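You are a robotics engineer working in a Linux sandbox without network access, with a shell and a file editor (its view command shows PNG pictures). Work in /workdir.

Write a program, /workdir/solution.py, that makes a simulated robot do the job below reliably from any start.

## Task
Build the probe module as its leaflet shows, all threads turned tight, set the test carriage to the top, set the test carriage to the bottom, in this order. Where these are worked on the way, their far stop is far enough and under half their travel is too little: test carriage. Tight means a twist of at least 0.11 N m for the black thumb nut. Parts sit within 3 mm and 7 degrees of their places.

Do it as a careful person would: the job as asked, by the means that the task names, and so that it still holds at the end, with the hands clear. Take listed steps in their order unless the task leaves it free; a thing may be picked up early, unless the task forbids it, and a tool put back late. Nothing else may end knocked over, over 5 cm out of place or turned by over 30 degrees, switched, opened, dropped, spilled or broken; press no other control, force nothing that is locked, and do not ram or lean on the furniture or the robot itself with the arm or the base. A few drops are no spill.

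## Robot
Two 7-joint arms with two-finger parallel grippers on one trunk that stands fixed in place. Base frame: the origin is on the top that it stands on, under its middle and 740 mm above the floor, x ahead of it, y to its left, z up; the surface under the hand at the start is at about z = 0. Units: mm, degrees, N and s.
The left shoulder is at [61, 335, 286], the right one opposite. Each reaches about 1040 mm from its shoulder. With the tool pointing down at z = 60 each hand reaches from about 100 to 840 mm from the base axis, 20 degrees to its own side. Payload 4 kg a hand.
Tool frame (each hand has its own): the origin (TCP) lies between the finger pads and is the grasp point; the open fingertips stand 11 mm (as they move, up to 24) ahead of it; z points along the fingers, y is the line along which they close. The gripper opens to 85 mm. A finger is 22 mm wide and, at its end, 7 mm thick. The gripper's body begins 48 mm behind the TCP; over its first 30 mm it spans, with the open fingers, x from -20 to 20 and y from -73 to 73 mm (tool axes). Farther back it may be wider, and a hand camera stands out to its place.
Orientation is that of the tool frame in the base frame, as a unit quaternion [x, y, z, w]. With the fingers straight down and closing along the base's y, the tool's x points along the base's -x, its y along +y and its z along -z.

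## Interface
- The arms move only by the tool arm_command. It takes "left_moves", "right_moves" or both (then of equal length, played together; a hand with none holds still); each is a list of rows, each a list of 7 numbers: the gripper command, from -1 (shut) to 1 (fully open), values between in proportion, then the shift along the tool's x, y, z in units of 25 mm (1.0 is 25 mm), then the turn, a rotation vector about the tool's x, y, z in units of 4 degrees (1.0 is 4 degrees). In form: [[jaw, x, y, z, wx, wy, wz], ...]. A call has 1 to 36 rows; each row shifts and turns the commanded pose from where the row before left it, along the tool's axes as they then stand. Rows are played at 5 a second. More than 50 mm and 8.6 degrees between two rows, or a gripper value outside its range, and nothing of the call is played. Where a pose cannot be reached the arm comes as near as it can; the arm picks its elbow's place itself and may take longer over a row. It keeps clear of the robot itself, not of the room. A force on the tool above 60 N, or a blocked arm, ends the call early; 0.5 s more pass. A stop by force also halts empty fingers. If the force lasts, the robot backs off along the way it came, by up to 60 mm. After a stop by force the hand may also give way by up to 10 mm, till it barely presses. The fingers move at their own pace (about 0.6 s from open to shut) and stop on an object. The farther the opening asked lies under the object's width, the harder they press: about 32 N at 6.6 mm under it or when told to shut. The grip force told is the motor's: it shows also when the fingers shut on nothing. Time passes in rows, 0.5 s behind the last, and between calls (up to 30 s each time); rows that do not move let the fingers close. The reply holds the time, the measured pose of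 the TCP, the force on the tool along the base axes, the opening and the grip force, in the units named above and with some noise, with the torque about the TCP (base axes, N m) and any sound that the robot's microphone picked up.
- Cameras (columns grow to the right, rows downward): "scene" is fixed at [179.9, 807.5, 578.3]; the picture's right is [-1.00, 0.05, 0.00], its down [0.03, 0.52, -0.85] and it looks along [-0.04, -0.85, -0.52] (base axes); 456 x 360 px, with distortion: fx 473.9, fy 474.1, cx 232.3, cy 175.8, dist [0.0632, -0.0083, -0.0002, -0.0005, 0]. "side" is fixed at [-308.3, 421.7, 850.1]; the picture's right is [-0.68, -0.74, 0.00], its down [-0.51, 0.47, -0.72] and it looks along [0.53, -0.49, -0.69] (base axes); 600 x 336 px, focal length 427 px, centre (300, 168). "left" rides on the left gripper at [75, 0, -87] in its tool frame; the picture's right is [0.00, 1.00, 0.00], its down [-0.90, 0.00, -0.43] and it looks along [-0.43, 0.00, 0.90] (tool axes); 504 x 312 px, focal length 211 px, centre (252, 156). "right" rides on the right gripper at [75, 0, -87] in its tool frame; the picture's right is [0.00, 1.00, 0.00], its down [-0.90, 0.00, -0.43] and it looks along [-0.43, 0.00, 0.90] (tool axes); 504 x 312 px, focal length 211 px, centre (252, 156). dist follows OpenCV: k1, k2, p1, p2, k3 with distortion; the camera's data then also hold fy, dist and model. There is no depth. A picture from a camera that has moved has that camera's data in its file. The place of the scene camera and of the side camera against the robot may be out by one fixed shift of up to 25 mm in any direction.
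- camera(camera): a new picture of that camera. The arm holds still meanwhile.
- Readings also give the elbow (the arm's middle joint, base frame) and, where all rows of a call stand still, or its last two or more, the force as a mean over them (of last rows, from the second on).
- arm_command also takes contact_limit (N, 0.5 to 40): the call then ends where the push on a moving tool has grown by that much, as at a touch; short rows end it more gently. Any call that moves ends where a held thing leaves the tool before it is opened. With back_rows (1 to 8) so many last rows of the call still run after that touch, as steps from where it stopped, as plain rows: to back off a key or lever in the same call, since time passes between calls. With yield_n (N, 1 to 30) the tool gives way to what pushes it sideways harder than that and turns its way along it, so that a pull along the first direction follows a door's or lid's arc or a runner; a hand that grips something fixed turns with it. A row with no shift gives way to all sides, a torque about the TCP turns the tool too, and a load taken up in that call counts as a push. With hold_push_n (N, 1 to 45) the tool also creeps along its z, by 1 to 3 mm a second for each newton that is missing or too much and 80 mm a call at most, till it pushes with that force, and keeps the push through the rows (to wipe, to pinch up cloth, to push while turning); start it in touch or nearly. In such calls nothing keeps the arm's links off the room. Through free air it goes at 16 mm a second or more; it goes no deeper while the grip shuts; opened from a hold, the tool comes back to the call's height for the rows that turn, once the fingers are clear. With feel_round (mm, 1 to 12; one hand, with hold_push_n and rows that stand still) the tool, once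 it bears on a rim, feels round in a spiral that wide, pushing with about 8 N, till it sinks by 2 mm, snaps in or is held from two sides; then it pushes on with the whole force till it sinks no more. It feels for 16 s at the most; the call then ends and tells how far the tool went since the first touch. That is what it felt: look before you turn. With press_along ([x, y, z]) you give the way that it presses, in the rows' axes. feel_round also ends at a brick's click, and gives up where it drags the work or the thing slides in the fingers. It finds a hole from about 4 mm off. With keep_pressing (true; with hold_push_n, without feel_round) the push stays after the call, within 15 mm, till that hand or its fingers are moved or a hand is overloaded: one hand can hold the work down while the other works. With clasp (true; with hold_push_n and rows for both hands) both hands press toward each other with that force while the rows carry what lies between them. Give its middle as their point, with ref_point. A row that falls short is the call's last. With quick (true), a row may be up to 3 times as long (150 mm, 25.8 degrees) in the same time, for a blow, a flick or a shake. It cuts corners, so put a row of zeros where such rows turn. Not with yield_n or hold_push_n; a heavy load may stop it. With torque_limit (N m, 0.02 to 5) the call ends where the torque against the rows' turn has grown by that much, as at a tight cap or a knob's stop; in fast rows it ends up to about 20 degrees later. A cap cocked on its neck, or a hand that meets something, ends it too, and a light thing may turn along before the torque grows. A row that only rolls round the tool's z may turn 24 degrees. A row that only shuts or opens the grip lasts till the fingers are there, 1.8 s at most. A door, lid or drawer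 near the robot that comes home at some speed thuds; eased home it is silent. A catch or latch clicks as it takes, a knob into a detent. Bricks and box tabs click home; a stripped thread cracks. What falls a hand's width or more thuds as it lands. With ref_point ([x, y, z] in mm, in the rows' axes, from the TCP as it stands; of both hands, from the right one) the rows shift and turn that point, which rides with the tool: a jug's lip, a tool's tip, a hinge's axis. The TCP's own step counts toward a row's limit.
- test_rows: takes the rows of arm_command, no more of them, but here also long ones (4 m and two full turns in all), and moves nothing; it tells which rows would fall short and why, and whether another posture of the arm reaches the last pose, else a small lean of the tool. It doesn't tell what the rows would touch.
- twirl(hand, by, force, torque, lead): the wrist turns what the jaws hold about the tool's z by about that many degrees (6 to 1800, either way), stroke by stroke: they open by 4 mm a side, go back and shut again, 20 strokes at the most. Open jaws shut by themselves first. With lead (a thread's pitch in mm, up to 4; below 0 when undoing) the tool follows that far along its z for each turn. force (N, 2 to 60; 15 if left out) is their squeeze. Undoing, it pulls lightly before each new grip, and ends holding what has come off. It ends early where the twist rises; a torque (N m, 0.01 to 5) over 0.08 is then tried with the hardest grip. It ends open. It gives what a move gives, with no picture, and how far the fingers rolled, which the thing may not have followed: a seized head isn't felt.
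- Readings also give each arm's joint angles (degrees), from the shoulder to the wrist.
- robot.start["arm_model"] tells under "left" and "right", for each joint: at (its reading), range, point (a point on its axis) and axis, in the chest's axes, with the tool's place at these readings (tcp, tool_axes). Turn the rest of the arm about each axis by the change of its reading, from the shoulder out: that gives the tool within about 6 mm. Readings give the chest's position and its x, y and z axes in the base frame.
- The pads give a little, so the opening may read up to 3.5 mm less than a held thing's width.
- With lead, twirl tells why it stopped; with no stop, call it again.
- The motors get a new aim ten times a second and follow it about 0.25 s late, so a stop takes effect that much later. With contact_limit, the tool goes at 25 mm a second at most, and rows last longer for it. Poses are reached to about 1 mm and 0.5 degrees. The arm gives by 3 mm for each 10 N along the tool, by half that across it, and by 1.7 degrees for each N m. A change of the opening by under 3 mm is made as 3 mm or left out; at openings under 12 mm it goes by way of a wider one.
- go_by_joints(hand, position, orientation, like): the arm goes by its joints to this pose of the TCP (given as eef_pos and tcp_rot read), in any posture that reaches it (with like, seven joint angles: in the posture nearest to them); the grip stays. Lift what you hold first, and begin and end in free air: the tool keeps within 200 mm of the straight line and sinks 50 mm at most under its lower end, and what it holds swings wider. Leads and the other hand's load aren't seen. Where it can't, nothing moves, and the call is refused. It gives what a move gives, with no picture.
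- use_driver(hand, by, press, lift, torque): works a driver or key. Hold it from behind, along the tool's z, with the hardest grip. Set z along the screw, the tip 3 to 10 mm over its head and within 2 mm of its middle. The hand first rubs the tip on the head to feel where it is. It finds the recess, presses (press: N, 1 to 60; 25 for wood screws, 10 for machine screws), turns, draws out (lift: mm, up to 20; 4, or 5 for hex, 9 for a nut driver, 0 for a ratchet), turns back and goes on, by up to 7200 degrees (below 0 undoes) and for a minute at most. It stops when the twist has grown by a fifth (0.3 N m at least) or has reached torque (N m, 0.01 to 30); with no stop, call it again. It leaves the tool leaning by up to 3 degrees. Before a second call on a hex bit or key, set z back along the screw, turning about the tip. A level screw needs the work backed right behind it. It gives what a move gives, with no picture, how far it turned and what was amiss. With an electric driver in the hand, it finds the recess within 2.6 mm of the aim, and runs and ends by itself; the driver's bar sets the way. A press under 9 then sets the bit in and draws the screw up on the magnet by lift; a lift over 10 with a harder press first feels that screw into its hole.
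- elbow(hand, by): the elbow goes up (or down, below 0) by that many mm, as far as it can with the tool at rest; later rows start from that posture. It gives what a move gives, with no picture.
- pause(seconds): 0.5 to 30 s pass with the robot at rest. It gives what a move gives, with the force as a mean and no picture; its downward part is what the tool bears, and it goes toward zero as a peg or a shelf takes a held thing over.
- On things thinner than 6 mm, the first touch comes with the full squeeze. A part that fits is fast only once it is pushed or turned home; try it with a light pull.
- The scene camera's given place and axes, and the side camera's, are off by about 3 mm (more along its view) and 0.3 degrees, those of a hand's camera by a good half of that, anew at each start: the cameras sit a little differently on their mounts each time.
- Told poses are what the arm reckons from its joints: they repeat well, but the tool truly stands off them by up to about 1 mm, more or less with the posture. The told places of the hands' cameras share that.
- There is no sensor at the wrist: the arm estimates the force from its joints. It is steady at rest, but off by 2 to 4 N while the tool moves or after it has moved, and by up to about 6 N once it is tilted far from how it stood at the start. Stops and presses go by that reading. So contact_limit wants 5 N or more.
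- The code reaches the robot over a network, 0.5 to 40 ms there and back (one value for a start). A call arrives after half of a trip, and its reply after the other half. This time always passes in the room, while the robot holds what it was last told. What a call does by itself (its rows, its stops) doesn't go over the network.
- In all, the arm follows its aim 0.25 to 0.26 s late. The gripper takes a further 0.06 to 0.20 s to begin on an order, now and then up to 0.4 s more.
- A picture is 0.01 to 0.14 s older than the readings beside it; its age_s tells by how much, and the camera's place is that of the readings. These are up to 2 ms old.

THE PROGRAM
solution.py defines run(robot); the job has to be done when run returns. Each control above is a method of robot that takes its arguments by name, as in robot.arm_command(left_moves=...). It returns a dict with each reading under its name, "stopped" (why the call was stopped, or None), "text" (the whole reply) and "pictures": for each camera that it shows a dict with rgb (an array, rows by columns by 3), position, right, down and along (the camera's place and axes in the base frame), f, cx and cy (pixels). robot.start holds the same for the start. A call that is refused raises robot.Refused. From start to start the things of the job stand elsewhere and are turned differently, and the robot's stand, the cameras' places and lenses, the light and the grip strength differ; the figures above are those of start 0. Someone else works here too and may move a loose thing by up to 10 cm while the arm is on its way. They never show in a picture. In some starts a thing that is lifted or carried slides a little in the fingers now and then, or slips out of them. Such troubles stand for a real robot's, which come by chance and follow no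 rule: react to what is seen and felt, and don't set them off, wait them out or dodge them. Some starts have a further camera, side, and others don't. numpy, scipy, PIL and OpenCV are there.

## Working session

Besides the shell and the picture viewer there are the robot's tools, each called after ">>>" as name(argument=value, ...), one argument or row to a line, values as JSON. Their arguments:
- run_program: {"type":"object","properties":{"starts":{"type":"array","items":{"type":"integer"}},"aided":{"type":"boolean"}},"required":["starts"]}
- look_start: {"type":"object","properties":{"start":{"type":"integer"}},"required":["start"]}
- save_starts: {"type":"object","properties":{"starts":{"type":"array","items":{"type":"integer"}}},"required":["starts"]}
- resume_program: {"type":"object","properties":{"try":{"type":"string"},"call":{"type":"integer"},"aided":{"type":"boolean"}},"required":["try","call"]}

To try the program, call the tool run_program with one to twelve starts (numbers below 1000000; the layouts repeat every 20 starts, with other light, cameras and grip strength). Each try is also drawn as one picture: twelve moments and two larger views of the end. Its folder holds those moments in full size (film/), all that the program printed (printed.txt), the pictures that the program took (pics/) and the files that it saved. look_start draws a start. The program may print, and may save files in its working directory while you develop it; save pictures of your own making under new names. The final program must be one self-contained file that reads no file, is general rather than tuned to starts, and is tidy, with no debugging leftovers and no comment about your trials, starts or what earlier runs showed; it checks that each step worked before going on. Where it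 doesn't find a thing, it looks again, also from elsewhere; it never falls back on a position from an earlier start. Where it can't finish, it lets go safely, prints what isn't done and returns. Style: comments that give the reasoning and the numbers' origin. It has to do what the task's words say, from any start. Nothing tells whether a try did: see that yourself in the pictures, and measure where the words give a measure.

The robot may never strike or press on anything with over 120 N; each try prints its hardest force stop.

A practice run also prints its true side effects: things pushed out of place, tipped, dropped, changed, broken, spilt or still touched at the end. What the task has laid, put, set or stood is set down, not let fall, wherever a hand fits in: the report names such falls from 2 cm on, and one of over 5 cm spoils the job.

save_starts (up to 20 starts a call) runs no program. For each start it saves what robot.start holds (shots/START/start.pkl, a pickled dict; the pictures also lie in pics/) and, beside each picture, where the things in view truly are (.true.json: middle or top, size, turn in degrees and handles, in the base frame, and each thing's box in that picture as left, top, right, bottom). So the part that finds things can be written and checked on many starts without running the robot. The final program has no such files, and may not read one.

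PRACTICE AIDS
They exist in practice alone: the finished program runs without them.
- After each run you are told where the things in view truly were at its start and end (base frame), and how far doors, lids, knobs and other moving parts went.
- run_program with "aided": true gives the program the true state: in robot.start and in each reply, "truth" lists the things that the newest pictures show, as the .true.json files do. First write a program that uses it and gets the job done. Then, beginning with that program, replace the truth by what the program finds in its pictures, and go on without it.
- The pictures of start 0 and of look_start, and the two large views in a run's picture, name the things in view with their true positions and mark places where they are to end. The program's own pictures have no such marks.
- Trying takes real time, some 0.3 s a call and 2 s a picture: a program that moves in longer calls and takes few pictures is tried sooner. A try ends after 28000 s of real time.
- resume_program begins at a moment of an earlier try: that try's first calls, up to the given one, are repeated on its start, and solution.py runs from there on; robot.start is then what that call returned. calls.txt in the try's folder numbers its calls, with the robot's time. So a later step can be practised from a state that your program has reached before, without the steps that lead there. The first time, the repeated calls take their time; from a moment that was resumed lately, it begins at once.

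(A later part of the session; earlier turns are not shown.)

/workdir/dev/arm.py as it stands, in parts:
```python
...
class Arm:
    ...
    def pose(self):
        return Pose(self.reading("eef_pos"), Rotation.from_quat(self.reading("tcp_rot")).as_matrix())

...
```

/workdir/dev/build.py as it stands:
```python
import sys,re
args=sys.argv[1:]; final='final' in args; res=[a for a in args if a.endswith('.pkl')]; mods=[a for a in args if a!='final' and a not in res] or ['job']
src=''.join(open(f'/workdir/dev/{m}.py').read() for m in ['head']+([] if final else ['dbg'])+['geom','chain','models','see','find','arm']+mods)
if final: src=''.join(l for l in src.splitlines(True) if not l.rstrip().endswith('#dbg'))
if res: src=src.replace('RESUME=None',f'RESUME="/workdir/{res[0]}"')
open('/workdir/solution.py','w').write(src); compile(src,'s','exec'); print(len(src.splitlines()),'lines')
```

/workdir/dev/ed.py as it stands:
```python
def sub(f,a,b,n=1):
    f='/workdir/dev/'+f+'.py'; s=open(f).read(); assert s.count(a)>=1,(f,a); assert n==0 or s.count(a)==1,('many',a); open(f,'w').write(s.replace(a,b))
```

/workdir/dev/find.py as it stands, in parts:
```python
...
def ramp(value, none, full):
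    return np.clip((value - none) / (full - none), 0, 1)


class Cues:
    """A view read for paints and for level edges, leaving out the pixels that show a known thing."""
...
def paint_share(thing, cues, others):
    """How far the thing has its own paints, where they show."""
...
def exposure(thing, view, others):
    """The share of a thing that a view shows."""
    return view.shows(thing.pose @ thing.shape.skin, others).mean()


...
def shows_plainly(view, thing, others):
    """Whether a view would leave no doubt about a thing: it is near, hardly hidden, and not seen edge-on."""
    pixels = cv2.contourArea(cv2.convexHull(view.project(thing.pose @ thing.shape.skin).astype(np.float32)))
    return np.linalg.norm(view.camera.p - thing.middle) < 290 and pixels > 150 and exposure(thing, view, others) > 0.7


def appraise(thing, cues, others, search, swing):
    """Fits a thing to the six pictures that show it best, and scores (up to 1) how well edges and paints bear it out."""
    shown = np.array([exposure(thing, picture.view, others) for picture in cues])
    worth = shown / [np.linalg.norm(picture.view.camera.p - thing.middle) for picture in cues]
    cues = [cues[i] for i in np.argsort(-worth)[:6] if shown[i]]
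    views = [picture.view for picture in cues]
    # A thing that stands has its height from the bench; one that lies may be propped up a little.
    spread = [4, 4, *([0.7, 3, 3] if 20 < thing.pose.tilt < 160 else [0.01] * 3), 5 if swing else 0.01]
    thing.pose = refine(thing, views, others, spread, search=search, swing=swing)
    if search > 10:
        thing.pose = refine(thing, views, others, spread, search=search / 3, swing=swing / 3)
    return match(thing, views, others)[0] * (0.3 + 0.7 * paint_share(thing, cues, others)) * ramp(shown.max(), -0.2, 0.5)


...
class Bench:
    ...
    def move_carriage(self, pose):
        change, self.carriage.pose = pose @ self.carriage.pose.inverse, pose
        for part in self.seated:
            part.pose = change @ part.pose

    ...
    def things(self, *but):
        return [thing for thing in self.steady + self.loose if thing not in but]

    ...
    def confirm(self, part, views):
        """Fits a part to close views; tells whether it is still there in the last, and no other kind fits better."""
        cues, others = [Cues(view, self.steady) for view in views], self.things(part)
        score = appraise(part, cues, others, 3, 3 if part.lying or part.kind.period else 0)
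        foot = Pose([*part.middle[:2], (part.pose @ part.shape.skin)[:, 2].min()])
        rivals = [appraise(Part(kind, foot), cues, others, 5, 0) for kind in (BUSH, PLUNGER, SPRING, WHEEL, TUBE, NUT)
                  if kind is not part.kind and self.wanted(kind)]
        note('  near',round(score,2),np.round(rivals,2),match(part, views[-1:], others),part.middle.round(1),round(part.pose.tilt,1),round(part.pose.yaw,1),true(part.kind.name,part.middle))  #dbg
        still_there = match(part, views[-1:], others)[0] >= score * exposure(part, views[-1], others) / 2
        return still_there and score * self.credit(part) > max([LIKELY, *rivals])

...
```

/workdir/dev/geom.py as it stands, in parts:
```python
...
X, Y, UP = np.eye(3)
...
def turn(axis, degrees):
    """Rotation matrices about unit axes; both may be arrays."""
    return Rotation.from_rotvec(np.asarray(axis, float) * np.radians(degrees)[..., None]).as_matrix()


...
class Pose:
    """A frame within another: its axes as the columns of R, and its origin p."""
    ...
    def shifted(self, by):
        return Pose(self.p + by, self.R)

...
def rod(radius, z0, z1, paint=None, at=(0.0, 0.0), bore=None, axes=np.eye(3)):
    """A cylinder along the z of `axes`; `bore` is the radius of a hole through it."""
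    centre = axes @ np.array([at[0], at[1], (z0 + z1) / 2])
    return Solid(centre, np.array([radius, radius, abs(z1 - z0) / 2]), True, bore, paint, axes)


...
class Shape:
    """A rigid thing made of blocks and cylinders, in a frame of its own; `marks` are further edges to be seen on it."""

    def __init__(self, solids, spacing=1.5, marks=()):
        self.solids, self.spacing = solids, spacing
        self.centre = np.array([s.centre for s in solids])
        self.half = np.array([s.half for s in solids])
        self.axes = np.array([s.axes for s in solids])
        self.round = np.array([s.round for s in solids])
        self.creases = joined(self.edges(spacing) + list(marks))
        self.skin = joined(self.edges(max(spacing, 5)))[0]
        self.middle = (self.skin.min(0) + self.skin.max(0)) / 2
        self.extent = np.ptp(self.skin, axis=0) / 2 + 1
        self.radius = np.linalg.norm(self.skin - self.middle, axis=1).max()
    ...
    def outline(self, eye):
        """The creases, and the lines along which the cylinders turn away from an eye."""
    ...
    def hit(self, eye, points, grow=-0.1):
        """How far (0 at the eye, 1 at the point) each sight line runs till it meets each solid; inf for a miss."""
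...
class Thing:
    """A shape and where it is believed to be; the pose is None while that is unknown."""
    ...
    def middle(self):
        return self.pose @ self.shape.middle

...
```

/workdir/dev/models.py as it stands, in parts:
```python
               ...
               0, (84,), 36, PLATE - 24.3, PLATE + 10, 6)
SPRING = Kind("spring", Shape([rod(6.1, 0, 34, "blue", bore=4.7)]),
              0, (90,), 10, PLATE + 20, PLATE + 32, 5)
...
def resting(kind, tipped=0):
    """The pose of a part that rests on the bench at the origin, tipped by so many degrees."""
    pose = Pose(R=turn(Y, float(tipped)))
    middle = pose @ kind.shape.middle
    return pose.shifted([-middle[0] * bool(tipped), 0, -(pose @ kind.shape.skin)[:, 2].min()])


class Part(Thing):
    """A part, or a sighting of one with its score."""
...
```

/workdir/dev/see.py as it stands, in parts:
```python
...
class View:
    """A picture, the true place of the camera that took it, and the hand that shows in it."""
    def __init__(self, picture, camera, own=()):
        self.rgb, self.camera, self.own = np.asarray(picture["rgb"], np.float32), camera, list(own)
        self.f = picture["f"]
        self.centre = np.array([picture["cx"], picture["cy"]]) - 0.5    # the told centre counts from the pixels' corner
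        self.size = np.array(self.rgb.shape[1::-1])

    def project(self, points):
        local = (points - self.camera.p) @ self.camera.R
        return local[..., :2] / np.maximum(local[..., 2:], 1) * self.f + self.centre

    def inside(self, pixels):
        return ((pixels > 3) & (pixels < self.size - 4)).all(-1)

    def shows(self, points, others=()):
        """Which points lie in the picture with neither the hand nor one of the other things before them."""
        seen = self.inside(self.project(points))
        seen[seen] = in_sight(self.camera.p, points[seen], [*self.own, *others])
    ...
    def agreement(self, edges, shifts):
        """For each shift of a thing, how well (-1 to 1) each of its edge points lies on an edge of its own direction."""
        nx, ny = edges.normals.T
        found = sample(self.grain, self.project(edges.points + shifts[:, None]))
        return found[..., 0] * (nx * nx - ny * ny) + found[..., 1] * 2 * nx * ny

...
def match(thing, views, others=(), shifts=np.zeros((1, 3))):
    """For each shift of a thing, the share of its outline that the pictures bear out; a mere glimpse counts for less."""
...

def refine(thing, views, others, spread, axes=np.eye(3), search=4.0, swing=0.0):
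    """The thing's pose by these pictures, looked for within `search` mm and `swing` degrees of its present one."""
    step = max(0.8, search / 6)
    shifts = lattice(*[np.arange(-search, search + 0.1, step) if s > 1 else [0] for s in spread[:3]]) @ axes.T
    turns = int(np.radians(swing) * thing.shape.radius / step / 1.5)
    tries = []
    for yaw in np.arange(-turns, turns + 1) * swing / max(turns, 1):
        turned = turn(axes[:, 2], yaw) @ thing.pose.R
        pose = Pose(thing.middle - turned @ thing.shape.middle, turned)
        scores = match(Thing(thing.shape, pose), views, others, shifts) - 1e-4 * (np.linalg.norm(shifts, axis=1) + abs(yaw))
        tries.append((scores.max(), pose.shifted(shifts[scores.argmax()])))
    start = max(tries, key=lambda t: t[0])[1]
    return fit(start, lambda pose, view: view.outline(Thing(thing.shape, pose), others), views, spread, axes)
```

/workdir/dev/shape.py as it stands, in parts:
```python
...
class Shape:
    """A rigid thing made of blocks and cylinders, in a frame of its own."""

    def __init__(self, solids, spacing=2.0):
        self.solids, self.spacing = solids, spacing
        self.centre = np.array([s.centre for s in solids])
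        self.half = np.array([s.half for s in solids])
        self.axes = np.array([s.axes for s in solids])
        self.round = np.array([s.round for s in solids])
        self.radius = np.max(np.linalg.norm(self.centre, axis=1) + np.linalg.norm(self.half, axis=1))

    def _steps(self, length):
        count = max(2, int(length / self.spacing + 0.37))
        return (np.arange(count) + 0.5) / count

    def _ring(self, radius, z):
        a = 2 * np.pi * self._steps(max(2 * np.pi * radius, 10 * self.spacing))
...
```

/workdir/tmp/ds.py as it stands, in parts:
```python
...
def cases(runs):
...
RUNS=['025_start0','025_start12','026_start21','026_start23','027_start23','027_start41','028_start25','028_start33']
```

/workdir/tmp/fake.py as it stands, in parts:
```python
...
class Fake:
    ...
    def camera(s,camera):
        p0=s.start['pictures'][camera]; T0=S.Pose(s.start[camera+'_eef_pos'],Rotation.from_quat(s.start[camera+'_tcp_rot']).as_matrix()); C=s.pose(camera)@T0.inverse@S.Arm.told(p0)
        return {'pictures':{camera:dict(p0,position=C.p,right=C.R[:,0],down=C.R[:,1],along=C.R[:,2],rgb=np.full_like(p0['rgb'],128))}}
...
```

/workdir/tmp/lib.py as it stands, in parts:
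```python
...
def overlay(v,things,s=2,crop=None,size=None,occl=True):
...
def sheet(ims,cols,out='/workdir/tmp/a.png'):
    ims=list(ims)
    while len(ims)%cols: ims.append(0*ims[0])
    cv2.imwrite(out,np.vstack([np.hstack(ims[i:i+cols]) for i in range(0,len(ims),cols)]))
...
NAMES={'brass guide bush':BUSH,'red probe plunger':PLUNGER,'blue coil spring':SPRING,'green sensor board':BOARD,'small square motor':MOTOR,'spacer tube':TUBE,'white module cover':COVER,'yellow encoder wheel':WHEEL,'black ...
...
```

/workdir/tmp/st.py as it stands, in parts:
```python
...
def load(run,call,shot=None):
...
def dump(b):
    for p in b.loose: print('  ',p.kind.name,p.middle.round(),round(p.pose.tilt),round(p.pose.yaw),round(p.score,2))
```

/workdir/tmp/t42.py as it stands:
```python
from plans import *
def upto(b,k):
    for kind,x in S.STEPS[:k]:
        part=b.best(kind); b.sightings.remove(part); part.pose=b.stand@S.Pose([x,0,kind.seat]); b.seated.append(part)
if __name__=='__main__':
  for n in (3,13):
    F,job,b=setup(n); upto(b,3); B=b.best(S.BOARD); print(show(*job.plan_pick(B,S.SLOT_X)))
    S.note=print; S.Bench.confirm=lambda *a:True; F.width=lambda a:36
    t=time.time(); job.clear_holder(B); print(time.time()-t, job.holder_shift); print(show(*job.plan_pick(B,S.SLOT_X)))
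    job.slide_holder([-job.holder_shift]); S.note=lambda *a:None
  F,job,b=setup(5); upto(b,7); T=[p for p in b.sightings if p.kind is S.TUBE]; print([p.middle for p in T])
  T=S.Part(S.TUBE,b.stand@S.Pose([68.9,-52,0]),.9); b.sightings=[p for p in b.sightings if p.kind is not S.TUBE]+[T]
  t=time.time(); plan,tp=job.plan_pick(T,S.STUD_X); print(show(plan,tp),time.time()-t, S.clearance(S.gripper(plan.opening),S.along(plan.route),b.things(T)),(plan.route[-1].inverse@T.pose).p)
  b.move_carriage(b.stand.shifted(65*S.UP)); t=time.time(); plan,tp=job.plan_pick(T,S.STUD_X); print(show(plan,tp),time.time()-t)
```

```bash
cd /workdir/tmp && export OMP_NUM_THREADS=1 OPENBLAS_NUM_THREADS=1 && cat > t62.py <<'E'
from ds import *
from scipy.linalg import eigh
cv2.setNumThreads(1)
P=pickle.load(open(f'props{args[0]}.pkl','rb')); K={k.name:k for k in NAMES.values()}
def clear(eye,points,things,grow):
    seen=np.ones(len(points),bool)
    for t in things:
        back=t.pose.inverse
        if len(points): seen&=t.shape.hit(back@eye,back@points,grow).min(1)>1
    return seen
for run,c,b,v,T in cases(RUNS[int(args[0])::2]):
    others=b.steady+[p for p in b.loose if p.kind in (S.HOLDER,S.COVER) and p.score>S.LIKELY]
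    for p in P:
        if p['run']!=run or p['call']!=c or p['score']<.22: continue
        part=S.Part(K[p['kind']],S.Pose(*p['pose'])); e=v.outline(part,others); a=v.agreement(e,np.zeros((1,3)))[0]; n=e.normals
        p['m']=a.sum()/max(len(a),50); p['n']=len(a); p['expo']=S.exposure(part,v,others)
        p['lam']=eigh((n.T*a)@n,n.T@n+3*np.eye(2),eigvals_only=True)[0]
        k=clear(v.camera.p,e.points,[o for o in others+v.own if np.linalg.norm(o.middle-part.middle)<500],2.2); p['m2']=a[k].sum()/max(k.sum(),50)
        p['lam2']=eigh((n[k].T*a[k])@n[k],n[k].T@n[k]+3*np.eye(2),eigvals_only=True)[0]
        p['dist']=np.linalg.norm(v.camera.p-part.middle)
pickle.dump([p for p in P if 'm' in p],open(f'feat{args[0]}.pkl','wb'))
E
time (timeout 200 python t62.py 0 & timeout 200 python t62.py 1; wait); cat > t63.py <<'E'
import pickle,numpy as np
P=pickle.load(open('feat0.pkl','rb'))+pickle.load(open('feat1.pkl','rb'))
P=[p for p in P if p['y']<280 and p['framed']>.9]
for p in P: p['rest']=p['score']/p['m']*(.8 if p['tipped']==90 or p['tipped']==84 else 1)
F={'base':lambda p:p['m'],'m2':lambda p:p['m2'],'geo':lambda p:np.sqrt(max(p['m']*p['lam'],0)),'avg':lambda p:(p['m']+p['lam'])/2,'lam':lambda p:p['lam'],'avg2':lambda p:(p['m2']+p['lam2'])/2}
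for kind in sorted({p['kind'] for p in P}):
    Q=[p for p in P if p['kind']==kind]; T=[p for p in Q if p['d']<4.5 and not p['tipped']]; N=[p for p in Q if p['dany']>14]; M=[p for p in Q if p['dany']<=14 and p not in T and p['d']>14]; L=[p for p in Q if p['d']<14 and p['tipped']]
    print(kind,len(T),len(N),len(M),len(L))
    for k,f in F.items():
        s=lambda X,q:np.percentile([f(p)*p['rest'] for p in X] or [0],q).round(2)
        print('   %5s true'%k,s([p for p in T if p['plain']],[0,10,50]),s([p for p in T if not p['plain']],[10,50]),' false',s(N,[80,95,100]),' otherkind',s(M,[80,100]),' tipped',s(L,[80,100]))
E
python t63.py
```

```text
real	0m16.907s
user	0m20.115s
sys	0m0.692s
Traceback (most recent call last):
  File "/workdir/tmp/t63.py", line 7, in <module>
    Q=[p for p in P if p['kind']==kind]; T=[p for p in Q if p['d']<4.5 and not p['tipped']]; N=[p for p in Q if p['dany']>14]; M=[p for p in Q if p['dany']<=14 and p not in T and p['d']>14]; L=[p for p in Q if p['d']<14 and p['tipped']]
                                                                                                                                                                    ^^^^^^^^^^
ValueError: The truth value of an array with more than one element is ambiguous. Use a.any() or a.all()
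```

```bash
cd /workdir/tmp && sed -i 's/ and p not in T and/ and/' t63.py && python t63.py
```

```text
encoder wheel 54 105 30 49
    base true [0.58 0.63 0.78] [0.45 0.61]  false [0.26 0.42 0.59]  otherkind [0.58 0.65]  tipped [0.42 0.46]
      m2 true [0.58 0.63 0.78] [0.42 0.63]  false [0.26 0.39 0.59]  otherkind [0.58 0.65]  tipped [0.42 0.46]
     geo true [0.55 0.6  0.73] [0.41 0.54]  false [0.22 0.4  0.57]  otherkind [0.56 0.62]  tipped [0.39 0.43]
     avg true [0.55 0.6  0.74] [0.41 0.55]  false [0.22 0.4  0.57]  otherkind [0.56 0.63]  tipped [0.39 0.43]
     lam true [0.52 0.57 0.69] [0.35 0.49]  false [0.19 0.38 0.54]  otherkind [0.53 0.6 ]  tipped [0.36 0.41]
    avg2 true [0.55 0.6  0.74] [0.41 0.54]  false [0.22 0.37 0.57]  otherkind [0.56 0.63]  tipped [0.39 0.43]
guide bush 11 13 18 22
    base true [0.71 0.78 0.85] [0. 0.]  false [0.33 0.69 0.79]  otherkind [0.53 0.58]  tipped [0.72 0.81]
      m2 true [0.71 0.78 0.85] [0. 0.]  false [0.33 0.69 0.79]  otherkind [0.53 0.58]  tipped [0.72 0.81]
     geo true [0.69 0.74 0.82] [0. 0.]  false [0.29 0.66 0.77]  otherkind [0.5  0.55]  tipped [0.68 0.78]
     avg true [0.69 0.74 0.82] [0. 0.]  false [0.29 0.66 0.77]  otherkind [0.5  0.55]  tipped [0.68 0.79]
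     lam true [0.67 0.71 0.8 ] [0. 0.]  false [0.27 0.62 0.74]  otherkind [0.48 0.53]  tipped [0.65 0.76]
    avg2 true [0.69 0.74 0.82] [0. 0.]  false [0.29 0.66 0.77]  otherkind [0.5  0.55]  tipped [0.68 0.79]
motor 22 164 19 0
    base true [0.44 0.54 0.61] [0.46 0.53]  false [0.33 0.42 0.51]  otherkind [0.29 0.44]  tipped [0. 0.]
      m2 true [0.44 0.54 0.61] [0.46 0.56]  false [0.36 0.43 0.51]  otherkind [0.28 0.44]  tipped [0. 0.]
     geo true [0.36 0.42 0.57] [0.41 0.5 ]  false [0.17 0.23 0.36]  otherkind [0.25 0.38]  tipped [0. 0.]
     avg true [0.37 0.44 0.57] [0.42 0.5 ]  false [0.18 0.24 0.37]  otherkind [0.25 0.39]  tipped [0. 0.]
     lam true [0.3  0.34 0.52] [0.37 0.47]  false [0.13 0.19 0.32]  otherkind [0.23 0.34]  tipped [0. 0.]
    avg2 true [0.37 0.44 0.57] [0.42 0.53]  false [0.18 0.25 0.4 ]  otherkind [0.25 0.39]  tipped [0. 0.]
plunger 15 63 0 112
    base true [0.23 0.58 0.72] [0.55 0.55]  false [0.24 0.31 0.34]  otherkind [0. 0.]  tipped [0.43 0.53]
      m2 true [0.23 0.58 0.72] [0.61 0.61]  false [0.24 0.31 0.38]  otherkind [0. 0.]  tipped [0.43 0.57]
     geo true [0.1  0.55 0.68] [0.52 0.52]  false [0.2  0.28 0.31]  otherkind [0. 0.]  tipped [0.35 0.46]
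     avg true [0.14 0.55 0.69] [0.52 0.52]  false [0.2  0.28 0.31]  otherkind [0. 0.]  tipped [0.36 0.47]
     lam true [0.04 0.53 0.65] [0.49 0.49]  false [0.18 0.25 0.28]  otherkind [0. 0.]  tipped [0.3  0.41]
    avg2 true [0.14 0.55 0.69] [0.52 0.52]  false [0.2  0.28 0.33]  otherkind [0. 0.]  tipped [0.36 0.48]
spacer tube 38 666 10 7
    base true [0.38 0.46 0.58] [0.45 0.55]  false [0.33 0.39 0.55]  otherkind [0.47 0.56]  tipped [0.32 0.34]
      m2 true [0.29 0.46 0.57] [0.43 0.55]  false [0.34 0.44 0.52]  otherkind [0.47 0.56]  tipped [0.36 0.41]
     geo true [0.32 0.39 0.53] [0.39 0.52]  false [0.23 0.32 0.46]  otherkind [0.43 0.53]  tipped [0.19 0.2 ]
     avg true [0.32 0.4  0.53] [0.4  0.52]  false [0.24 0.32 0.46]  otherkind [0.43 0.53]  tipped [0.21 0.22]
     lam true [0.26 0.34 0.48] [0.35 0.49]  false [0.2  0.29 0.44]  otherkind [0.4 0.5]  tipped [0.14 0.15]
    avg2 true [0.25 0.4  0.51] [0.37 0.52]  false [0.23 0.32 0.46]  otherkind [0.43 0.53]  tipped [0.22 0.23]
spring 45 29 0 26
    base true [0.39 0.59 0.72] [0.29 0.54]  false [0.39 0.43 0.44]  otherkind [0. 0.]  tipped [0.45 0.54]
      m2 true [0.39 0.58 0.72] [0.28 0.51]  false [0.38 0.4  0.45]  otherkind [0. 0.]  tipped [0.45 0.54]
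     geo true [0.36 0.51 0.64] [0.23 0.45]  false [0.25 0.31 0.34]  otherkind [0. 0.]  tipped [0.35 0.47]
     avg true [0.36 0.52 0.64] [0.24 0.46]  false [0.27 0.32 0.34]  otherkind [0. 0.]  tipped [0.36 0.47]
     lam true [0.33 0.46 0.6 ] [0.17 0.38]  false [0.17 0.24 0.29]  otherkind [0. 0.]  tipped [0.27 0.4 ]
    avg2 true [0.36 0.51 0.64] [0.22 0.46]  false [0.26 0.28 0.32]  otherkind [0. 0.]  tipped [0.36 0.47]
thumb nut 145 316 26 153
    base true [0.4  0.64 0.77] [0.51 0.69]  false [0.32 0.43 0.6 ]  otherkind [0.32 0.6 ]  tipped [0.5 0.6]
      m2 true [0.4  0.64 0.77] [0.51 0.69]  false [0.31 0.4  0.6 ]  otherkind [0.3  0.44]  tipped [0.49 0.61]
     geo true [0.36 0.58 0.73] [0.4  0.66]  false [0.24 0.31 0.38]  otherkind [0.25 0.52]  tipped [0.47 0.58]
     avg true [0.36 0.59 0.73] [0.42 0.66]  false [0.25 0.33 0.42]  otherkind [0.25 0.52]  tipped [0.47 0.58]
     lam true [0.33 0.53 0.69] [0.31 0.62]  false [0.21 0.26 0.36]  otherkind [0.2  0.45]  tipped [0.44 0.56]
    avg2 true [0.36 0.59 0.73] [0.4  0.66]  false [0.25 0.31 0.44]  otherkind [0.25 0.42]  tipped [0.46 0.58]
```

```bash
cd /workdir/tmp && export OMP_NUM_THREADS=1 OPENBLAS_NUM_THREADS=1 && cat > t64.py <<'E'
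from st import *
import lib
F,job,b,view=load('028_start33',94)
b.move_carriage(b.carriage.pose.shifted(64.5*S.UP))
def soft(v,t,mm):
    sg=mm*v.f/np.linalg.norm(v.camera.p-t.middle)
    w=S.View(dict(rgb=cv2.GaussianBlur(v.rgb,(0,0),sg) if mm else v.rgb,f=v.f,cx=v.centre[0]+.5,cy=v.centre[1]+.5),v.camera,v.own); return w
ims=[]
for c,xy in ((121,(346,-19)),(128,(346,-19)),(130,(346,-19)),(175,(175.5,-187)),(177,(175.5,-187))):
  for mm in (0,1.2,1.8,2.4):
    v=view(c,26); t=S.Part(S.SPRING,S.Pose([*xy,0])); l=S.Part(S.SPRING,S.Pose([xy[0]+5,xy[1]+8.6,0],S.turn(S.UP,60. if c<170 else 90.))@S.resting(S.SPRING,90))
    w=soft(v,t,mm); cu=[S.Cues(w,b.steady)]
    a=S.appraise(t,cu,b.steady,5,0); bb=S.appraise(l,cu,b.steady,5,12)
    print(c,mm,round(a,2),t.middle.round(1),S.match(t,[w],b.steady).round(2),S.paint_share(t,cu,b.steady).round(2),' lying',round(bb,2),round(w.faint,1))
    ims.append(lib.overlay(w,[t],crop=t,size=200))
lib.sheet(ims,8)
E
python t64.py
```

```text
121 0 0.67 [346.1 -17.5  17. ] [0.67] 1.0  lying 0.18 7.8
121 1.2 0.65 [346.2 -17.6  17. ] [0.65] 1.0  lying 0.14 6.5
121 1.8 0.59 [346.3 -17.7  17. ] [0.59] 1.0  lying 0.2 6.5
121 2.4 0.5 [346.4 -17.6  17. ] [0.5] 1.0  lying 0.2 6.7
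128 0 0.41 [345.2 -20.7  17. ] [0.49] 0.77  lying 0.52 8.1
128 1.2 0.44 [344.6 -21.9  17. ] [0.52] 0.79  lying 0.58 6.5
128 1.8 0.35 [345.3 -21.1  17. ] [0.42] 0.76  lying 0.51 6.5
128 2.4 0.24 [345.7 -20.3  17. ] [0.29] 0.72  lying 0.43 6.7
130 0 0.33 [346.7 -18.2  17. ] [0.39] 0.78  lying 0.3 7.8
130 1.2 0.33 [347.3 -18.   17. ] [0.34] 0.96  lying 0.4 5.9
130 1.8 0.34 [348.  -17.9  17. ] [0.35] 0.99  lying 0.39 6.1
130 2.4 0.31 [348.1 -18.   17. ] [0.32] 0.97  lying 0.32 6.4
175 0 0.7 [ 176.1 -186.7   17. ] [0.7] 1.0  lying 0.24 6.7
175 1.2 0.7 [ 176.1 -186.6   17. ] [0.7] 1.0  lying 0.29 4.5
175 1.8 0.69 [ 176.2 -186.9   17. ] [0.69] 1.0  lying 0.27 4.0
175 2.4 0.66 [ 176.1 -187.1   17. ] [0.66] 1.0  lying 0.32 3.9
177 0 0.66 [ 175.7 -188.1   17. ] [0.66] 1.0  lying 0.34 6.2
177 1.2 0.69 [ 175.6 -187.3   17. ] [0.69] 1.0  lying 0.38 3.7
177 1.8 0.69 [ 175.6 -187.3   17. ] [0.69] 1.0  lying 0.38 3.3
177 2.4 0.64 [ 175.7 -187.6   17. ] [0.64] 1.0  lying 0.37 3.3
```

```bash
cd /workdir/tmp && export OMP_NUM_THREADS=1 OPENBLAS_NUM_THREADS=1 && sed -i 's/rgb=cv2.GaussianBlur(v.rgb,(0,0),sg) if mm else v.rgb/rgb=cv2.morphologyEx(v.rgb,cv2.MORPH_OPEN,cv2.getStructuringElement(cv2.MORPH_ELLIPSE,(2*round(sg)+1,)*2)) if mm else v.rgb/; s/(0,1.2,1.8,2.4)/(0,2,2.8,3.6)/' t64.py && python t64.py
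```

```text
121 0 0.67 [346.1 -17.5  17. ] [0.67] 1.0  lying 0.18 7.8
121 2 0.69 [346.1 -17.2  17. ] [0.69] 1.0  lying 0.28 5.7
121 2.8 0.69 [346.1 -17.2  17. ] [0.69] 1.0  lying 0.28 5.7
121 3.6 0.7 [346.  -17.3  17. ] [0.7] 1.0  lying 0.25 5.2
128 0 0.41 [345.2 -20.7  17. ] [0.49] 0.77  lying 0.52 8.1
128 2 0.48 [347.1 -17.5  17. ] [0.51] 0.92  lying 0.65 5.7
128 2.8 0.48 [347.1 -17.5  17. ] [0.51] 0.92  lying 0.65 5.7
128 3.6 0.44 [346.6 -19.1  17. ] [0.47] 0.9  lying 0.67 5.2
130 0 0.33 [346.7 -18.2  17. ] [0.39] 0.78  lying 0.3 7.8
130 2 0.42 [347.  -17.6  17. ] [0.42] 1.0  lying 0.48 4.8
130 2.8 0.46 [347.4 -17.4  17. ] [0.46] 1.0  lying 0.58 4.4
130 3.6 0.54 [347.5 -17.5  17. ] [0.54] 1.0  lying 0.62 4.2
175 0 0.7 [ 176.1 -186.7   17. ] [0.7] 1.0  lying 0.24 6.7
175 2 0.72 [ 176.1 -186.7   17. ] [0.72] 1.0  lying 0.31 4.3
175 2.8 0.73 [ 176.1 -186.7   17. ] [0.73] 1.0  lying 0.32 3.9
175 3.6 0.73 [ 176.1 -186.7   17. ] [0.73] 1.0  lying 0.32 3.9
177 0 0.66 [ 175.7 -188.1   17. ] [0.66] 1.0  lying 0.34 6.2
177 2 0.76 [ 175.8 -186.9   17. ] [0.76] 1.0  lying 0.33 4.0
177 2.8 0.77 [ 175.7 -186.8   17. ] [0.77] 1.0  lying 0.34 3.5
177 3.6 0.75 [ 175.8 -186.8   17. ] [0.75] 1.0  lying 0.34 3.3
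```

View /workdir/tmp/a.png

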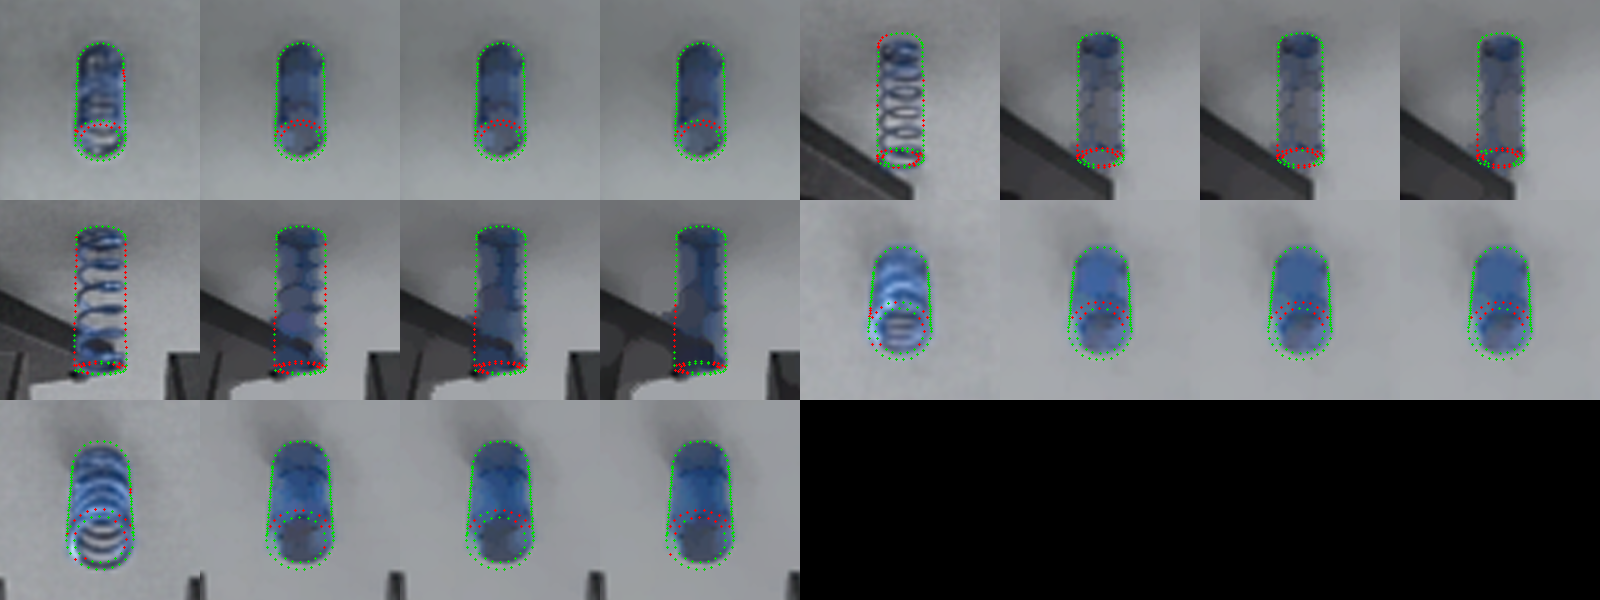

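```bash
cd /workdir/dev && cat > /tmp/e.py <<'E'
from ed import sub
sub('geom','''    """A rigid thing made of blocks and cylinders, in a frame of its own; `marks` are further edges to be seen on it."""

    def __init__(self, solids, spacing=1.5, marks=()):
        self.solids, self.spacing = solids, spacing
''','''    """A rigid thing made of blocks and cylinders, in a frame of its own.

    Its edges are sampled every `spacing` mm; `marks` are further edges on it, and `mesh` is the width of gaps in its walls.
    """

    def __init__(self, solids, spacing=1.5, marks=(), mesh=0.0):
        self.solids, self.spacing, self.mesh = solids, spacing, mesh
''')
sub('models','''Shape([rod(6.1, 0, 34, "blue", bore=4.7)]),''','''Shape([rod(6.1, 0, 34, "blue")], mesh=6),''')
sub('see','''        self.rgb, self.camera, self.own = np.asarray(picture["rgb"], np.float32), camera, list(own)
        self.f = picture["f"]
''','''        self.picture, self.camera, self.own = picture, camera, list(own)
        self.rgb, self.f = np.asarray(picture["rgb"], np.float32), picture["f"]
''')
sub('see','''        self.size = np.array(self.rgb.shape[1::-1])

''','''        self.size = np.array(self.rgb.shape[1::-1])
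        self.filled = {}

    def suited_to(self, thing):
        """The view in which a thing shows as one body: the bright gaps between a spring's coils are filled."""
        radius = min(round(thing.shape.mesh / 2 * self.f / np.linalg.norm(thing.middle - self.camera.p)), 6)
        if radius and radius not in self.filled:
            rgb = cv2.morphologyEx(self.rgb, cv2.MORPH_OPEN, cv2.getStructuringElement(cv2.MORPH_ELLIPSE, (2 * radius + 1,) * 2))
            self.filled[radius] = View({**self.picture, "rgb": rgb}, self.camera, self.own)
        return self.filled.get(radius, self)

''')
sub('see','''def refine(thing,''','''def evenness(thing, views, others):
    """1 if a thing's outline is borne out in every direction, down to 0 if not: two parallel lines do not make a tube."""
    directions = turn(UP, np.arange(0, 180.0, 45))[:, :2, 0]
    worst = usual = 0.0
    for view in views:
        edges = view.outline(thing, others)
        if len(edges.points):
            borne = view.agreement(edges, np.zeros((1, 3)))[0]
            weights = (directions @ edges.normals.T) ** 4
            worst += len(borne) * ((weights @ borne + 3 * borne.mean()) / (weights.sum(1) + 3)).min()
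            usual += borne.sum()
    # A real thing's worst direction is borne out about three quarters as well as its usual one.
    return np.sqrt(np.clip(worst / max(0.75 * usual, 1), 0, 1))


def refine(thing,''')
sub('find','''    views = [picture.view for picture in cues]
    # A thing that stands''','''    views = [picture.view.suited_to(thing) for picture in cues]
    # A thing that stands''')
sub('find','''    return match(thing, views, others)[0] * (0.3 + 0.7 * paint_share(thing, cues, others)) * ramp(shown.max(), -0.2, 0.5)
''','''    outline = match(thing, views, others)[0] * evenness(thing, views, others)
    return outline * (0.3 + 0.7 * paint_share(thing, cues, others)) * ramp(shown.max(), -0.2, 0.5)
''')
sub('find','''        still_there = match(part, views[-1:], others)[0] >= score''','''        still_there = match(part, [views[-1].suited_to(part)], others)[0] >= score''')
E
PYTHONPATH=. python /tmp/e.py && cd .. && python dev/build.py && cd tmp && export OMP_NUM_THREADS=1 OPENBLAS_NUM_THREADS=1 && cat > t62.py <<'E'
from ds import *
cv2.setNumThreads(1)
P=pickle.load(open(f'props{args[0]}.pkl','rb')); K={k.name:k for k in NAMES.values()}
for run,c,b,v,T in cases(RUNS[int(args[0])::2]):
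    others=b.steady+[p for p in b.loose if p.kind in (S.HOLDER,S.COVER) and p.score>S.LIKELY]; cu=None
    for p in P:
        if p['run']!=run or p['call']!=c or p['score']<.22: continue
        part=S.Part(K[p['kind']],S.Pose(*p['pose']))
        if part.kind is S.SPRING:
            cu=cu or [S.Cues(v,others)]; p['new']=S.appraise(part,cu,others,5,12*part.lying)
        else: p['new']=p['score']*S.evenness(part,[v],others)
    for part in b.loose:
        if part.kind in (S.BOARD,S.HOLDER,S.COVER) and S.shows_plainly(v,part,b.things(part)):
            cu=cu or [S.Cues(v,b.steady)]; q=S.Part(part.kind,part.pose); sc=S.appraise(q,cu,b.things(part),5,12); print(part.kind.name,round(sc,2),round(S.evenness(q,[v],b.things(part)),2),end='; ')
    if args[0]=='1': print('C',round(S.evenness(b.carriage,[v],b.things(b.carriage)),2),end='; ')
pickle.dump([p for p in P if 'new' in p],open(f'feat{args[0]}.pkl','wb'))
E
time (timeout 200 python t62.py 0 & timeout 200 python t62.py 1; wait); sed -i "s/^for p in P: p\['rest'\].*/for p in P: p['rest']=(.8 if p['tipped'] in (84,90) else 1)/; s/^F=.*/F={'base':lambda p:p['score'],'new':lambda p:p['new']}/" t63.py; python t63.py; sed -i 's/(0,2,2.8,3.6)/(0,)/' t64.py; python t64.py
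```

```text
2090 lines
C 1.0; C 1.0; C 1.0; C 1.0; C 1.0; cover 0.73 1.0; C 1.0; C 1.0; holder 0.55 1.0; C 1.0; C 0.0; C 1.0; C 0.0; C 1.0; cover 0.87 1.0; C 1.0; C 0.98; C 0.78; C 0.45; C 1.0; cover 0.55 1.0; C 1.0; C 1.0; C 1.0; holder 0.64 1.0; C 1.0; holder 0.02 0.39; C 1.0; holder 0.01 0.3; C 1.0; C 1.0; holder 0.77 1.0; C 1.0; C 1.0; C 1.0; C 1.0; C 1.0; C 1.0; holder 0.76 1.0; C 0.88; C 0.0; C 0.0; C 1.0; C 0.0; C 0.0; C 0.0; cover 0.94 1.0; C 1.0; C 0.97; C 1.0; holder 0.65 1.0; C 1.0; C 1.0; C 0.9; C 1.0; C 1.0; cover 0.21 1.0; C 0.0; cover 0.52 1.0; C 0.89; holder 0.66 1.0; C 1.0; holder 0.67 1.0; C 1.0; holder 0.0 0.0; C 1.0; holder 0.01 0.27; C 1.0; C 1.0; holder 0.72 1.0; C 0.8; C 0.87; C 0.0; cover 0.94 1.0; C 1.0; C 1.0; C 1.0; holder 0.65 1.0; holder 0.72 1.0; cover 0.93 1.0; holder 0.49 1.0; holder 0.54 1.0; cover 0.58 1.0; holder 0.6 1.0; holder 0.53 1.0; holder 0.56 1.0; holder 0.62 1.0; holder 0.64 1.0; holder 0.59 1.0; holder 0.53 1.0; holder 0.6 1.0; holder 0.61 1.0; holder 0.64 1.0; holder 0.54 1.0; holder 0.56 1.0; holder 0.67 1.0; holder 0.59 1.0; holder 0.61 1.0; holder 0.55 1.0; holder 0.55 1.0; holder 0.63 1.0; holder 0.62 1.0; holder 0.61 1.0; holder 0.63 1.0; holder 0.63 1.0; holder 0.59 1.0; holder 0.62 1.0; holder 0.56 1.0; holder 0.48 1.0; holder 0.65 1.0; holder 0.52 1.0; holder 0.53 1.0; holder 0.62 1.0; holder 0.49 1.0; cover 0.79 1.0; cover 0.67 1.0; cover 0.49 1.0; holder 0.54 1.0; holder 0.64 1.0; holder 0.64 1.0; holder 0.63 1.0; holder 0.6 1.0; holder 0.57 1.0; holder 0.54 1.0; holder 0.55 1.0; holder 0.58 1.0; holder 0.55 1.0; holder 0.53 1.0; holder 0.52 1.0; holder 0.57 1.0; cover 0.72 1.0; cover 0.74 1.0; holder 0.47 1.0; holder 0.6 1.0; holder 0.61 1.0; holder 0.58 1.0; holder 0.53 1.0; holder 0.54 1.0; holder 0.53 1.0; holder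 0.52 1.0; holder 0.53 1.0; holder 0.5 1.0; holder 0.55 1.0; holder 0.57 1.0; cover 0.56 1.0; holder 0.67 1.0; holder 0.0 0.0; holder 0.01 0.34; cover 0.71 1.0; cover 0.83 1.0; holder 0.76 1.0; holder 0.74 1.0; holder 0.74 1.0; holder 0.48 1.0; holder 0.59 1.0; holder 0.77 1.0; holder 0.77 1.0; holder 0.77 1.0; holder 0.8 1.0; encoder wheel 54 105 30 49
    base true [0.58 0.63 0.78] [0.45 0.61]  false [0.26 0.42 0.59]  otherkind [0.58 0.65]  tipped [0.42 0.46]
     new true [0.58 0.63 0.78] [0.45 0.61]  false [0.25 0.42 0.59]  otherkind [0.58 0.65]  tipped [0.42 0.46]
guide bush 11 13 18 22
    base true [0.71 0.78 0.85] [0. 0.]  false [0.33 0.69 0.79]  otherkind [0.53 0.58]  tipped [0.72 0.81]
     new true [0.71 0.78 0.85] [0. 0.]  false [0.31 0.69 0.79]  otherkind [0.53 0.58]  tipped [0.72 0.81]
motor 22 164 19 0
    base true [0.44 0.54 0.61] [0.46 0.53]  false [0.33 0.42 0.51]  otherkind [0.29 0.44]  tipped [0. 0.]
     new true [0.43 0.5  0.61] [0.45 0.53]  false [0.19 0.28 0.41]  otherkind [0.28 0.44]  tipped [0. 0.]
plunger 15 63 0 112
    base true [0.23 0.58 0.72] [0.55 0.55]  false [0.24 0.31 0.34]  otherkind [0. 0.]  tipped [0.43 0.53]
     new true [0.07 0.58 0.72] [0.55 0.55]  false [0.22 0.31 0.34]  otherkind [0. 0.]  tipped [0.41 0.53]
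spacer tube 38 666 10 7
    base true [0.38 0.46 0.58] [0.45 0.55]  false [0.33 0.39 0.55]  otherkind [0.47 0.56]  tipped [0.32 0.34]
     new true [0.37 0.44 0.58] [0.44 0.55]  false [0.28 0.35 0.54]  otherkind [0.47 0.56]  tipped [0.26 0.28]
spring 45 29 0 26
    base true [0.39 0.59 0.72] [0.29 0.54]  false [0.39 0.43 0.44]  otherkind [0. 0.]  tipped [0.45 0.54]
     new true [0.42 0.45 0.76] [0.35 0.51]  false [0.39 0.45 0.64]  otherkind [0. 0.]  tipped [0.58 0.65]
thumb nut 145 316 26 153
    base true [0.4  0.64 0.77] [0.51 0.69]  false [0.32 0.43 0.6 ]  otherkind [0.32 0.6 ]  tipped [0.5 0.6]
     new true [0.4  0.64 0.77] [0.49 0.69]  false [0.29 0.38 0.56]  otherkind [0.28 0.6 ]  tipped [0.5 0.6]
121 0 0.74 [346.  -17.9  17. ] [0.71] 1.0  lying 0.29 7.8
128 0 0.43 [347.3 -17.8  17. ] [0.48] 0.81  lying 0.55 8.1
130 0 0.46 [347.4 -17.2  17. ] [0.38] 0.86  lying 0.53 7.8
175 0 0.76 [ 176.1 -187.6   17. ] [0.73] 1.0  lying 0.3 6.7
177 0 0.79 [ 175.8 -187.1   17. ] [0.73] 1.0  lying 0.33 6.2
real	0m41.478s
user	0m47.943s
sys	0m1.433s
```

```bash
cd /workdir/tmp && python - <<'E'
import pickle,numpy as np
P=pickle.load(open('feat0.pkl','rb'))+pickle.load(open('feat1.pkl','rb'))
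for p in P:
    if p['kind']=='spring' and (p['d']<4.5 and not p['tipped'] and (p['new']<.6 or p['score']<.6) or p['dany']>14 and p['new']>.4): print(p['run'],p['call'],p['tipped'],p['pose'][0].round(),round(p['d']),round(p['score'],2),round(p['new'],2),p['plain'])
for p in P:
    if p['kind']!='spring' and p['y']<280 and p['dany']>14 and p['new']*(.8 if p['tipped'] else 1)>.42: print(p['kind'],p['run'],p['call'],p['tipped'],p['pose'][0].round(),round(p['d']),round(p['score'],2),round(p['new'],2),p['plain'],round(p['framed'],1))
E
```

```text
026_start21 40 0 [281. -70.  -0.] 1 0.6 0.68 True
026_start21 79 0 [281. -70.  -0.] 1 0.58 0.73 False
026_start21 165 0 [282. -65.  -0.] 4 0.34 0.42 False
026_start21 165 90 [274. -90.   6.] 39 0.49 0.4 False
026_start21 194 0 [281. -69.   0.] 0 0.29 0.42 False
026_start21 194 90 [ 268. -105.    6.] 55 0.44 0.48 False
026_start21 197 0 [282. -69.   0.] 1 0.53 0.38 False
026_start21 197 90 [ 274. -101.    6.] 16 0.48 0.43 False
026_start21 227 0 [281. -68.  -0.] 1 0.45 0.41 False
026_start21 227 90 [274. -90.   6.] 39 0.55 0.59 False
026_start21 436 0 [280. -69.  -0.] 1 0.66 0.52 True
026_start21 454 0 [281. -70.  -0.] 1 0.6 0.63 False
026_start21 504 0 [281. -70.   0.] 1 0.68 0.45 True
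026_start21 507 0 [279. -69.   0.] 2 0.53 0.48 False
026_start21 543 90 [ 273. -131.    6.] 46 0.4 0.41 False
026_start21 546 0 [282. -67.   0.] 2 0.32 0.3 False
026_start21 546 90 [ 269. -105.    6.] 55 0.36 0.41 False
026_start21 549 0 [281. -69.   0.] 0 0.48 0.35 False
026_start21 549 90 [ 273. -100.    6.] 16 0.49 0.4 False
026_start21 565 90 [ 273. -132.    6.] 46 0.46 0.46 False
026_start21 568 0 [281. -68.   0.] 1 0.29 0.38 False
026_start21 568 90 [ 259. -136.    6.] 54 0.38 0.42 False
026_start21 583 90 [ 275. -125.    6.] 39 0.41 0.48 False
026_start21 586 0 [281. -68.  -0.] 1 0.28 0.42 False
026_start21 586 90 [ 259. -136.    6.] 54 0.44 0.49 False
026_start21 602 0 [281. -68.   0.] 1 0.31 0.35 False
026_start21 602 90 [ 259. -137.    6.] 54 0.44 0.42 False
026_start21 615 90 [ 274. -133.    6.] 48 0.51 0.44 False
026_start21 618 0 [281. -68.   0.] 2 0.31 0.28 False
026_start21 618 90 [ 259. -136.    6.] 54 0.43 0.48 False
026_start21 633 90 [ 274. -131.    6.] 45 0.34 0.41 False
026_start21 636 0 [281. -68.   0.] 1 0.26 0.4 False
026_start21 636 90 [ 258. -135.    6.] 53 0.4 0.53 False
026_start21 651 90 [ 274. -132.    6.] 46 0.39 0.48 False
026_start21 654 0 [281. -67.  -0.] 2 0.33 0.35 False
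026_start21 654 90 [ 259. -136.    6.] 54 0.46 0.47 False
026_start21 674 0 [280. -70.   0.] 1 0.78 0.45 True
026_start21 678 0 [281. -69.  -0.] 0 0.58 0.64 False
026_start21 678 90 [243. -56.   6.] 23 0.47 0.52 False
028_start25 38 0 [372. 191.  -0.] 3 0.58 0.7 False
028_start25 106 0 [376. 193.  -0.] 1 0.55 0.55 False
025_start12 52 90 [ 496. -107.    6.] 19 0.5 0.8 False
028_start33 99 0 [346. -17.  -0.] 3 0.55 0.66 True
028_start33 128 0 [347. -18.  -0.] 2 0.39 0.42 True
028_start33 143 90 [ 162. -503.    6.] 99 0.48 0.48 False
spacer tube 026_start21 126 90 [410. 241.   7.] 99 0.57 0.54 False 1.0
spacer tube 026_start21 171 90 [410. 242.   7.] 99 0.59 0.56 True 1.0
spacer tube 026_start21 262 90 [410. 241.   7.] 99 0.56 0.54 True 1.0
thumb nut 026_start21 271 90 [441. 115.  19.] 99 0.58 0.58 False 1.0
spacer tube 026_start21 301 90 [409. 241.   7.] 99 0.59 0.57 True 1.0
spacer tube 026_start21 304 90 [409. 241.   7.] 99 0.57 0.55 True 1.0
spacer tube 026_start21 323 90 [409. 242.   7.] 99 0.57 0.54 False 1.0
spacer tube 026_start21 374 90 [409. 241.   7.] 99 0.58 0.56 True 1.0
spacer tube 026_start21 436 0 [178.  19.  -0.] 87 0.42 0.42 False 0.5
spacer tube 026_start21 454 0 [ 270. -203.    0.] 99 0.47 0.47 True 1.0
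encoder wheel 026_start21 543 90 [ 319. -173.   10.] 19 0.53 0.53 False 1.0
encoder wheel 026_start21 565 90 [ 320. -185.   10.] 18 0.6 0.6 False 1.0
spacer tube 026_start21 574 90 [409. 241.   7.] 99 0.58 0.56 True 1.0
encoder wheel 026_start21 583 90 [ 320. -184.   10.] 20 0.6 0.6 False 1.0
encoder wheel 026_start21 633 90 [ 320. -185.   10.] 18 0.54 0.54 False 1.0
encoder wheel 026_start21 651 90 [ 320. -185.   10.] 18 0.57 0.57 False 1.0
spacer tube 026_start21 694 0 [ 270. -203.    0.] 99 0.48 0.48 True 1.0
spacer tube 027_start23 39 90 [ 380. -255.    7.] 24 0.53 0.53 False 0.9
thumb nut 027_start23 483 90 [434.  57.  19.] 99 0.53 0.53 False 1.0
spacer tube 028_start25 222 0 [359. -34.  -0.] 33 0.47 0.43 False 1.0
thumb nut 028_start25 335 90 [371. 218.  10.] 99 0.7 0.67 False 1.0
thumb nut 028_start25 380 90 [371. 219.  10.] 99 0.75 0.7 False 1.0
guide bush 025_start12 48 0 [282.  13.  -0.] 64 0.79 0.79 False 1.0
guide bush 025_start12 48 180 [284.  17.  20.] 68 0.62 0.62 False 1.0
encoder wheel 025_start12 48 0 [284.  17.   0.] 99 0.59 0.59 False 1.0
thumb nut 026_start23 123 90 [442.  66.  19.] 99 0.56 0.56 True 1.0
spacer tube 027_start41 108 90 [266. 179.   7.] 99 0.69 0.67 False 1.0
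thumb nut 028_start33 205 0 [391. -42.   0.] 66 0.44 0.44 False 1.0
```

```bash
cd /workdir/tmp && export OMP_NUM_THREADS=1 OPENBLAS_NUM_THREADS=1 && cat > t65.py <<'E'
from ds import *
import lib
P=pickle.load(open('feat0.pkl','rb'))+pickle.load(open('feat1.pkl','rb')); K={k.name:k for k in NAMES.values()}
want=[('026_start21',504,'spring',0),('026_start21',674,'spring',0),('026_start21',171,'spacer tube',90),('026_start21',271,'thumb nut',90),('026_start21',454,'spacer tube',0),('028_start25',335,'thumb nut',90),('027_start41',108,'spacer tube',90),('026_start23',123,'thumb nut',90),('025_start12',52,'spring',90),('028_start33',205,'thumb nut',0),('027_start23',39,'spacer tube',90),('026_start21',583,'encoder wheel',90)]
ims=[]
for run,c,b,v,T in cases(sorted({w[0] for w in want})):
    for w in want:
        if w[:2]==(run,c):
            p=max([p for p in P if (p['run'],p['call'],p['kind'],p['tipped'])==w and (p['dany']>14 or w[2]=='spring')],key=lambda p:p['new']); t=S.Part(K[w[2]],S.Pose(*p['pose'])); print(w)
            big=S.Thing(S.Shape([S.rod(30,0,30)]),S.Pose(t.middle-15*S.UP))
            ims+=[lib.overlay(v,[],crop=big,size=250),lib.overlay(v.suited_to(t),[t]+b.steady,crop=big,size=250)]
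lib.sheet(ims,6)
E
python t65.py
```

```text
('025_start12', 52, 'spring', 90)
('026_start21', 171, 'spacer tube', 90)
('026_start21', 271, 'thumb nut', 90)
('026_start21', 454, 'spacer tube', 0)
('026_start21', 504, 'spring', 0)
('026_start21', 583, 'encoder wheel', 90)
('026_start21', 674, 'spring', 0)
('026_start23', 123, 'thumb nut', 90)
('027_start23', 39, 'spacer tube', 90)
('027_start41', 108, 'spacer tube', 90)
('028_start25', 335, 'thumb nut', 90)
('028_start33', 205, 'thumb nut', 0)
```

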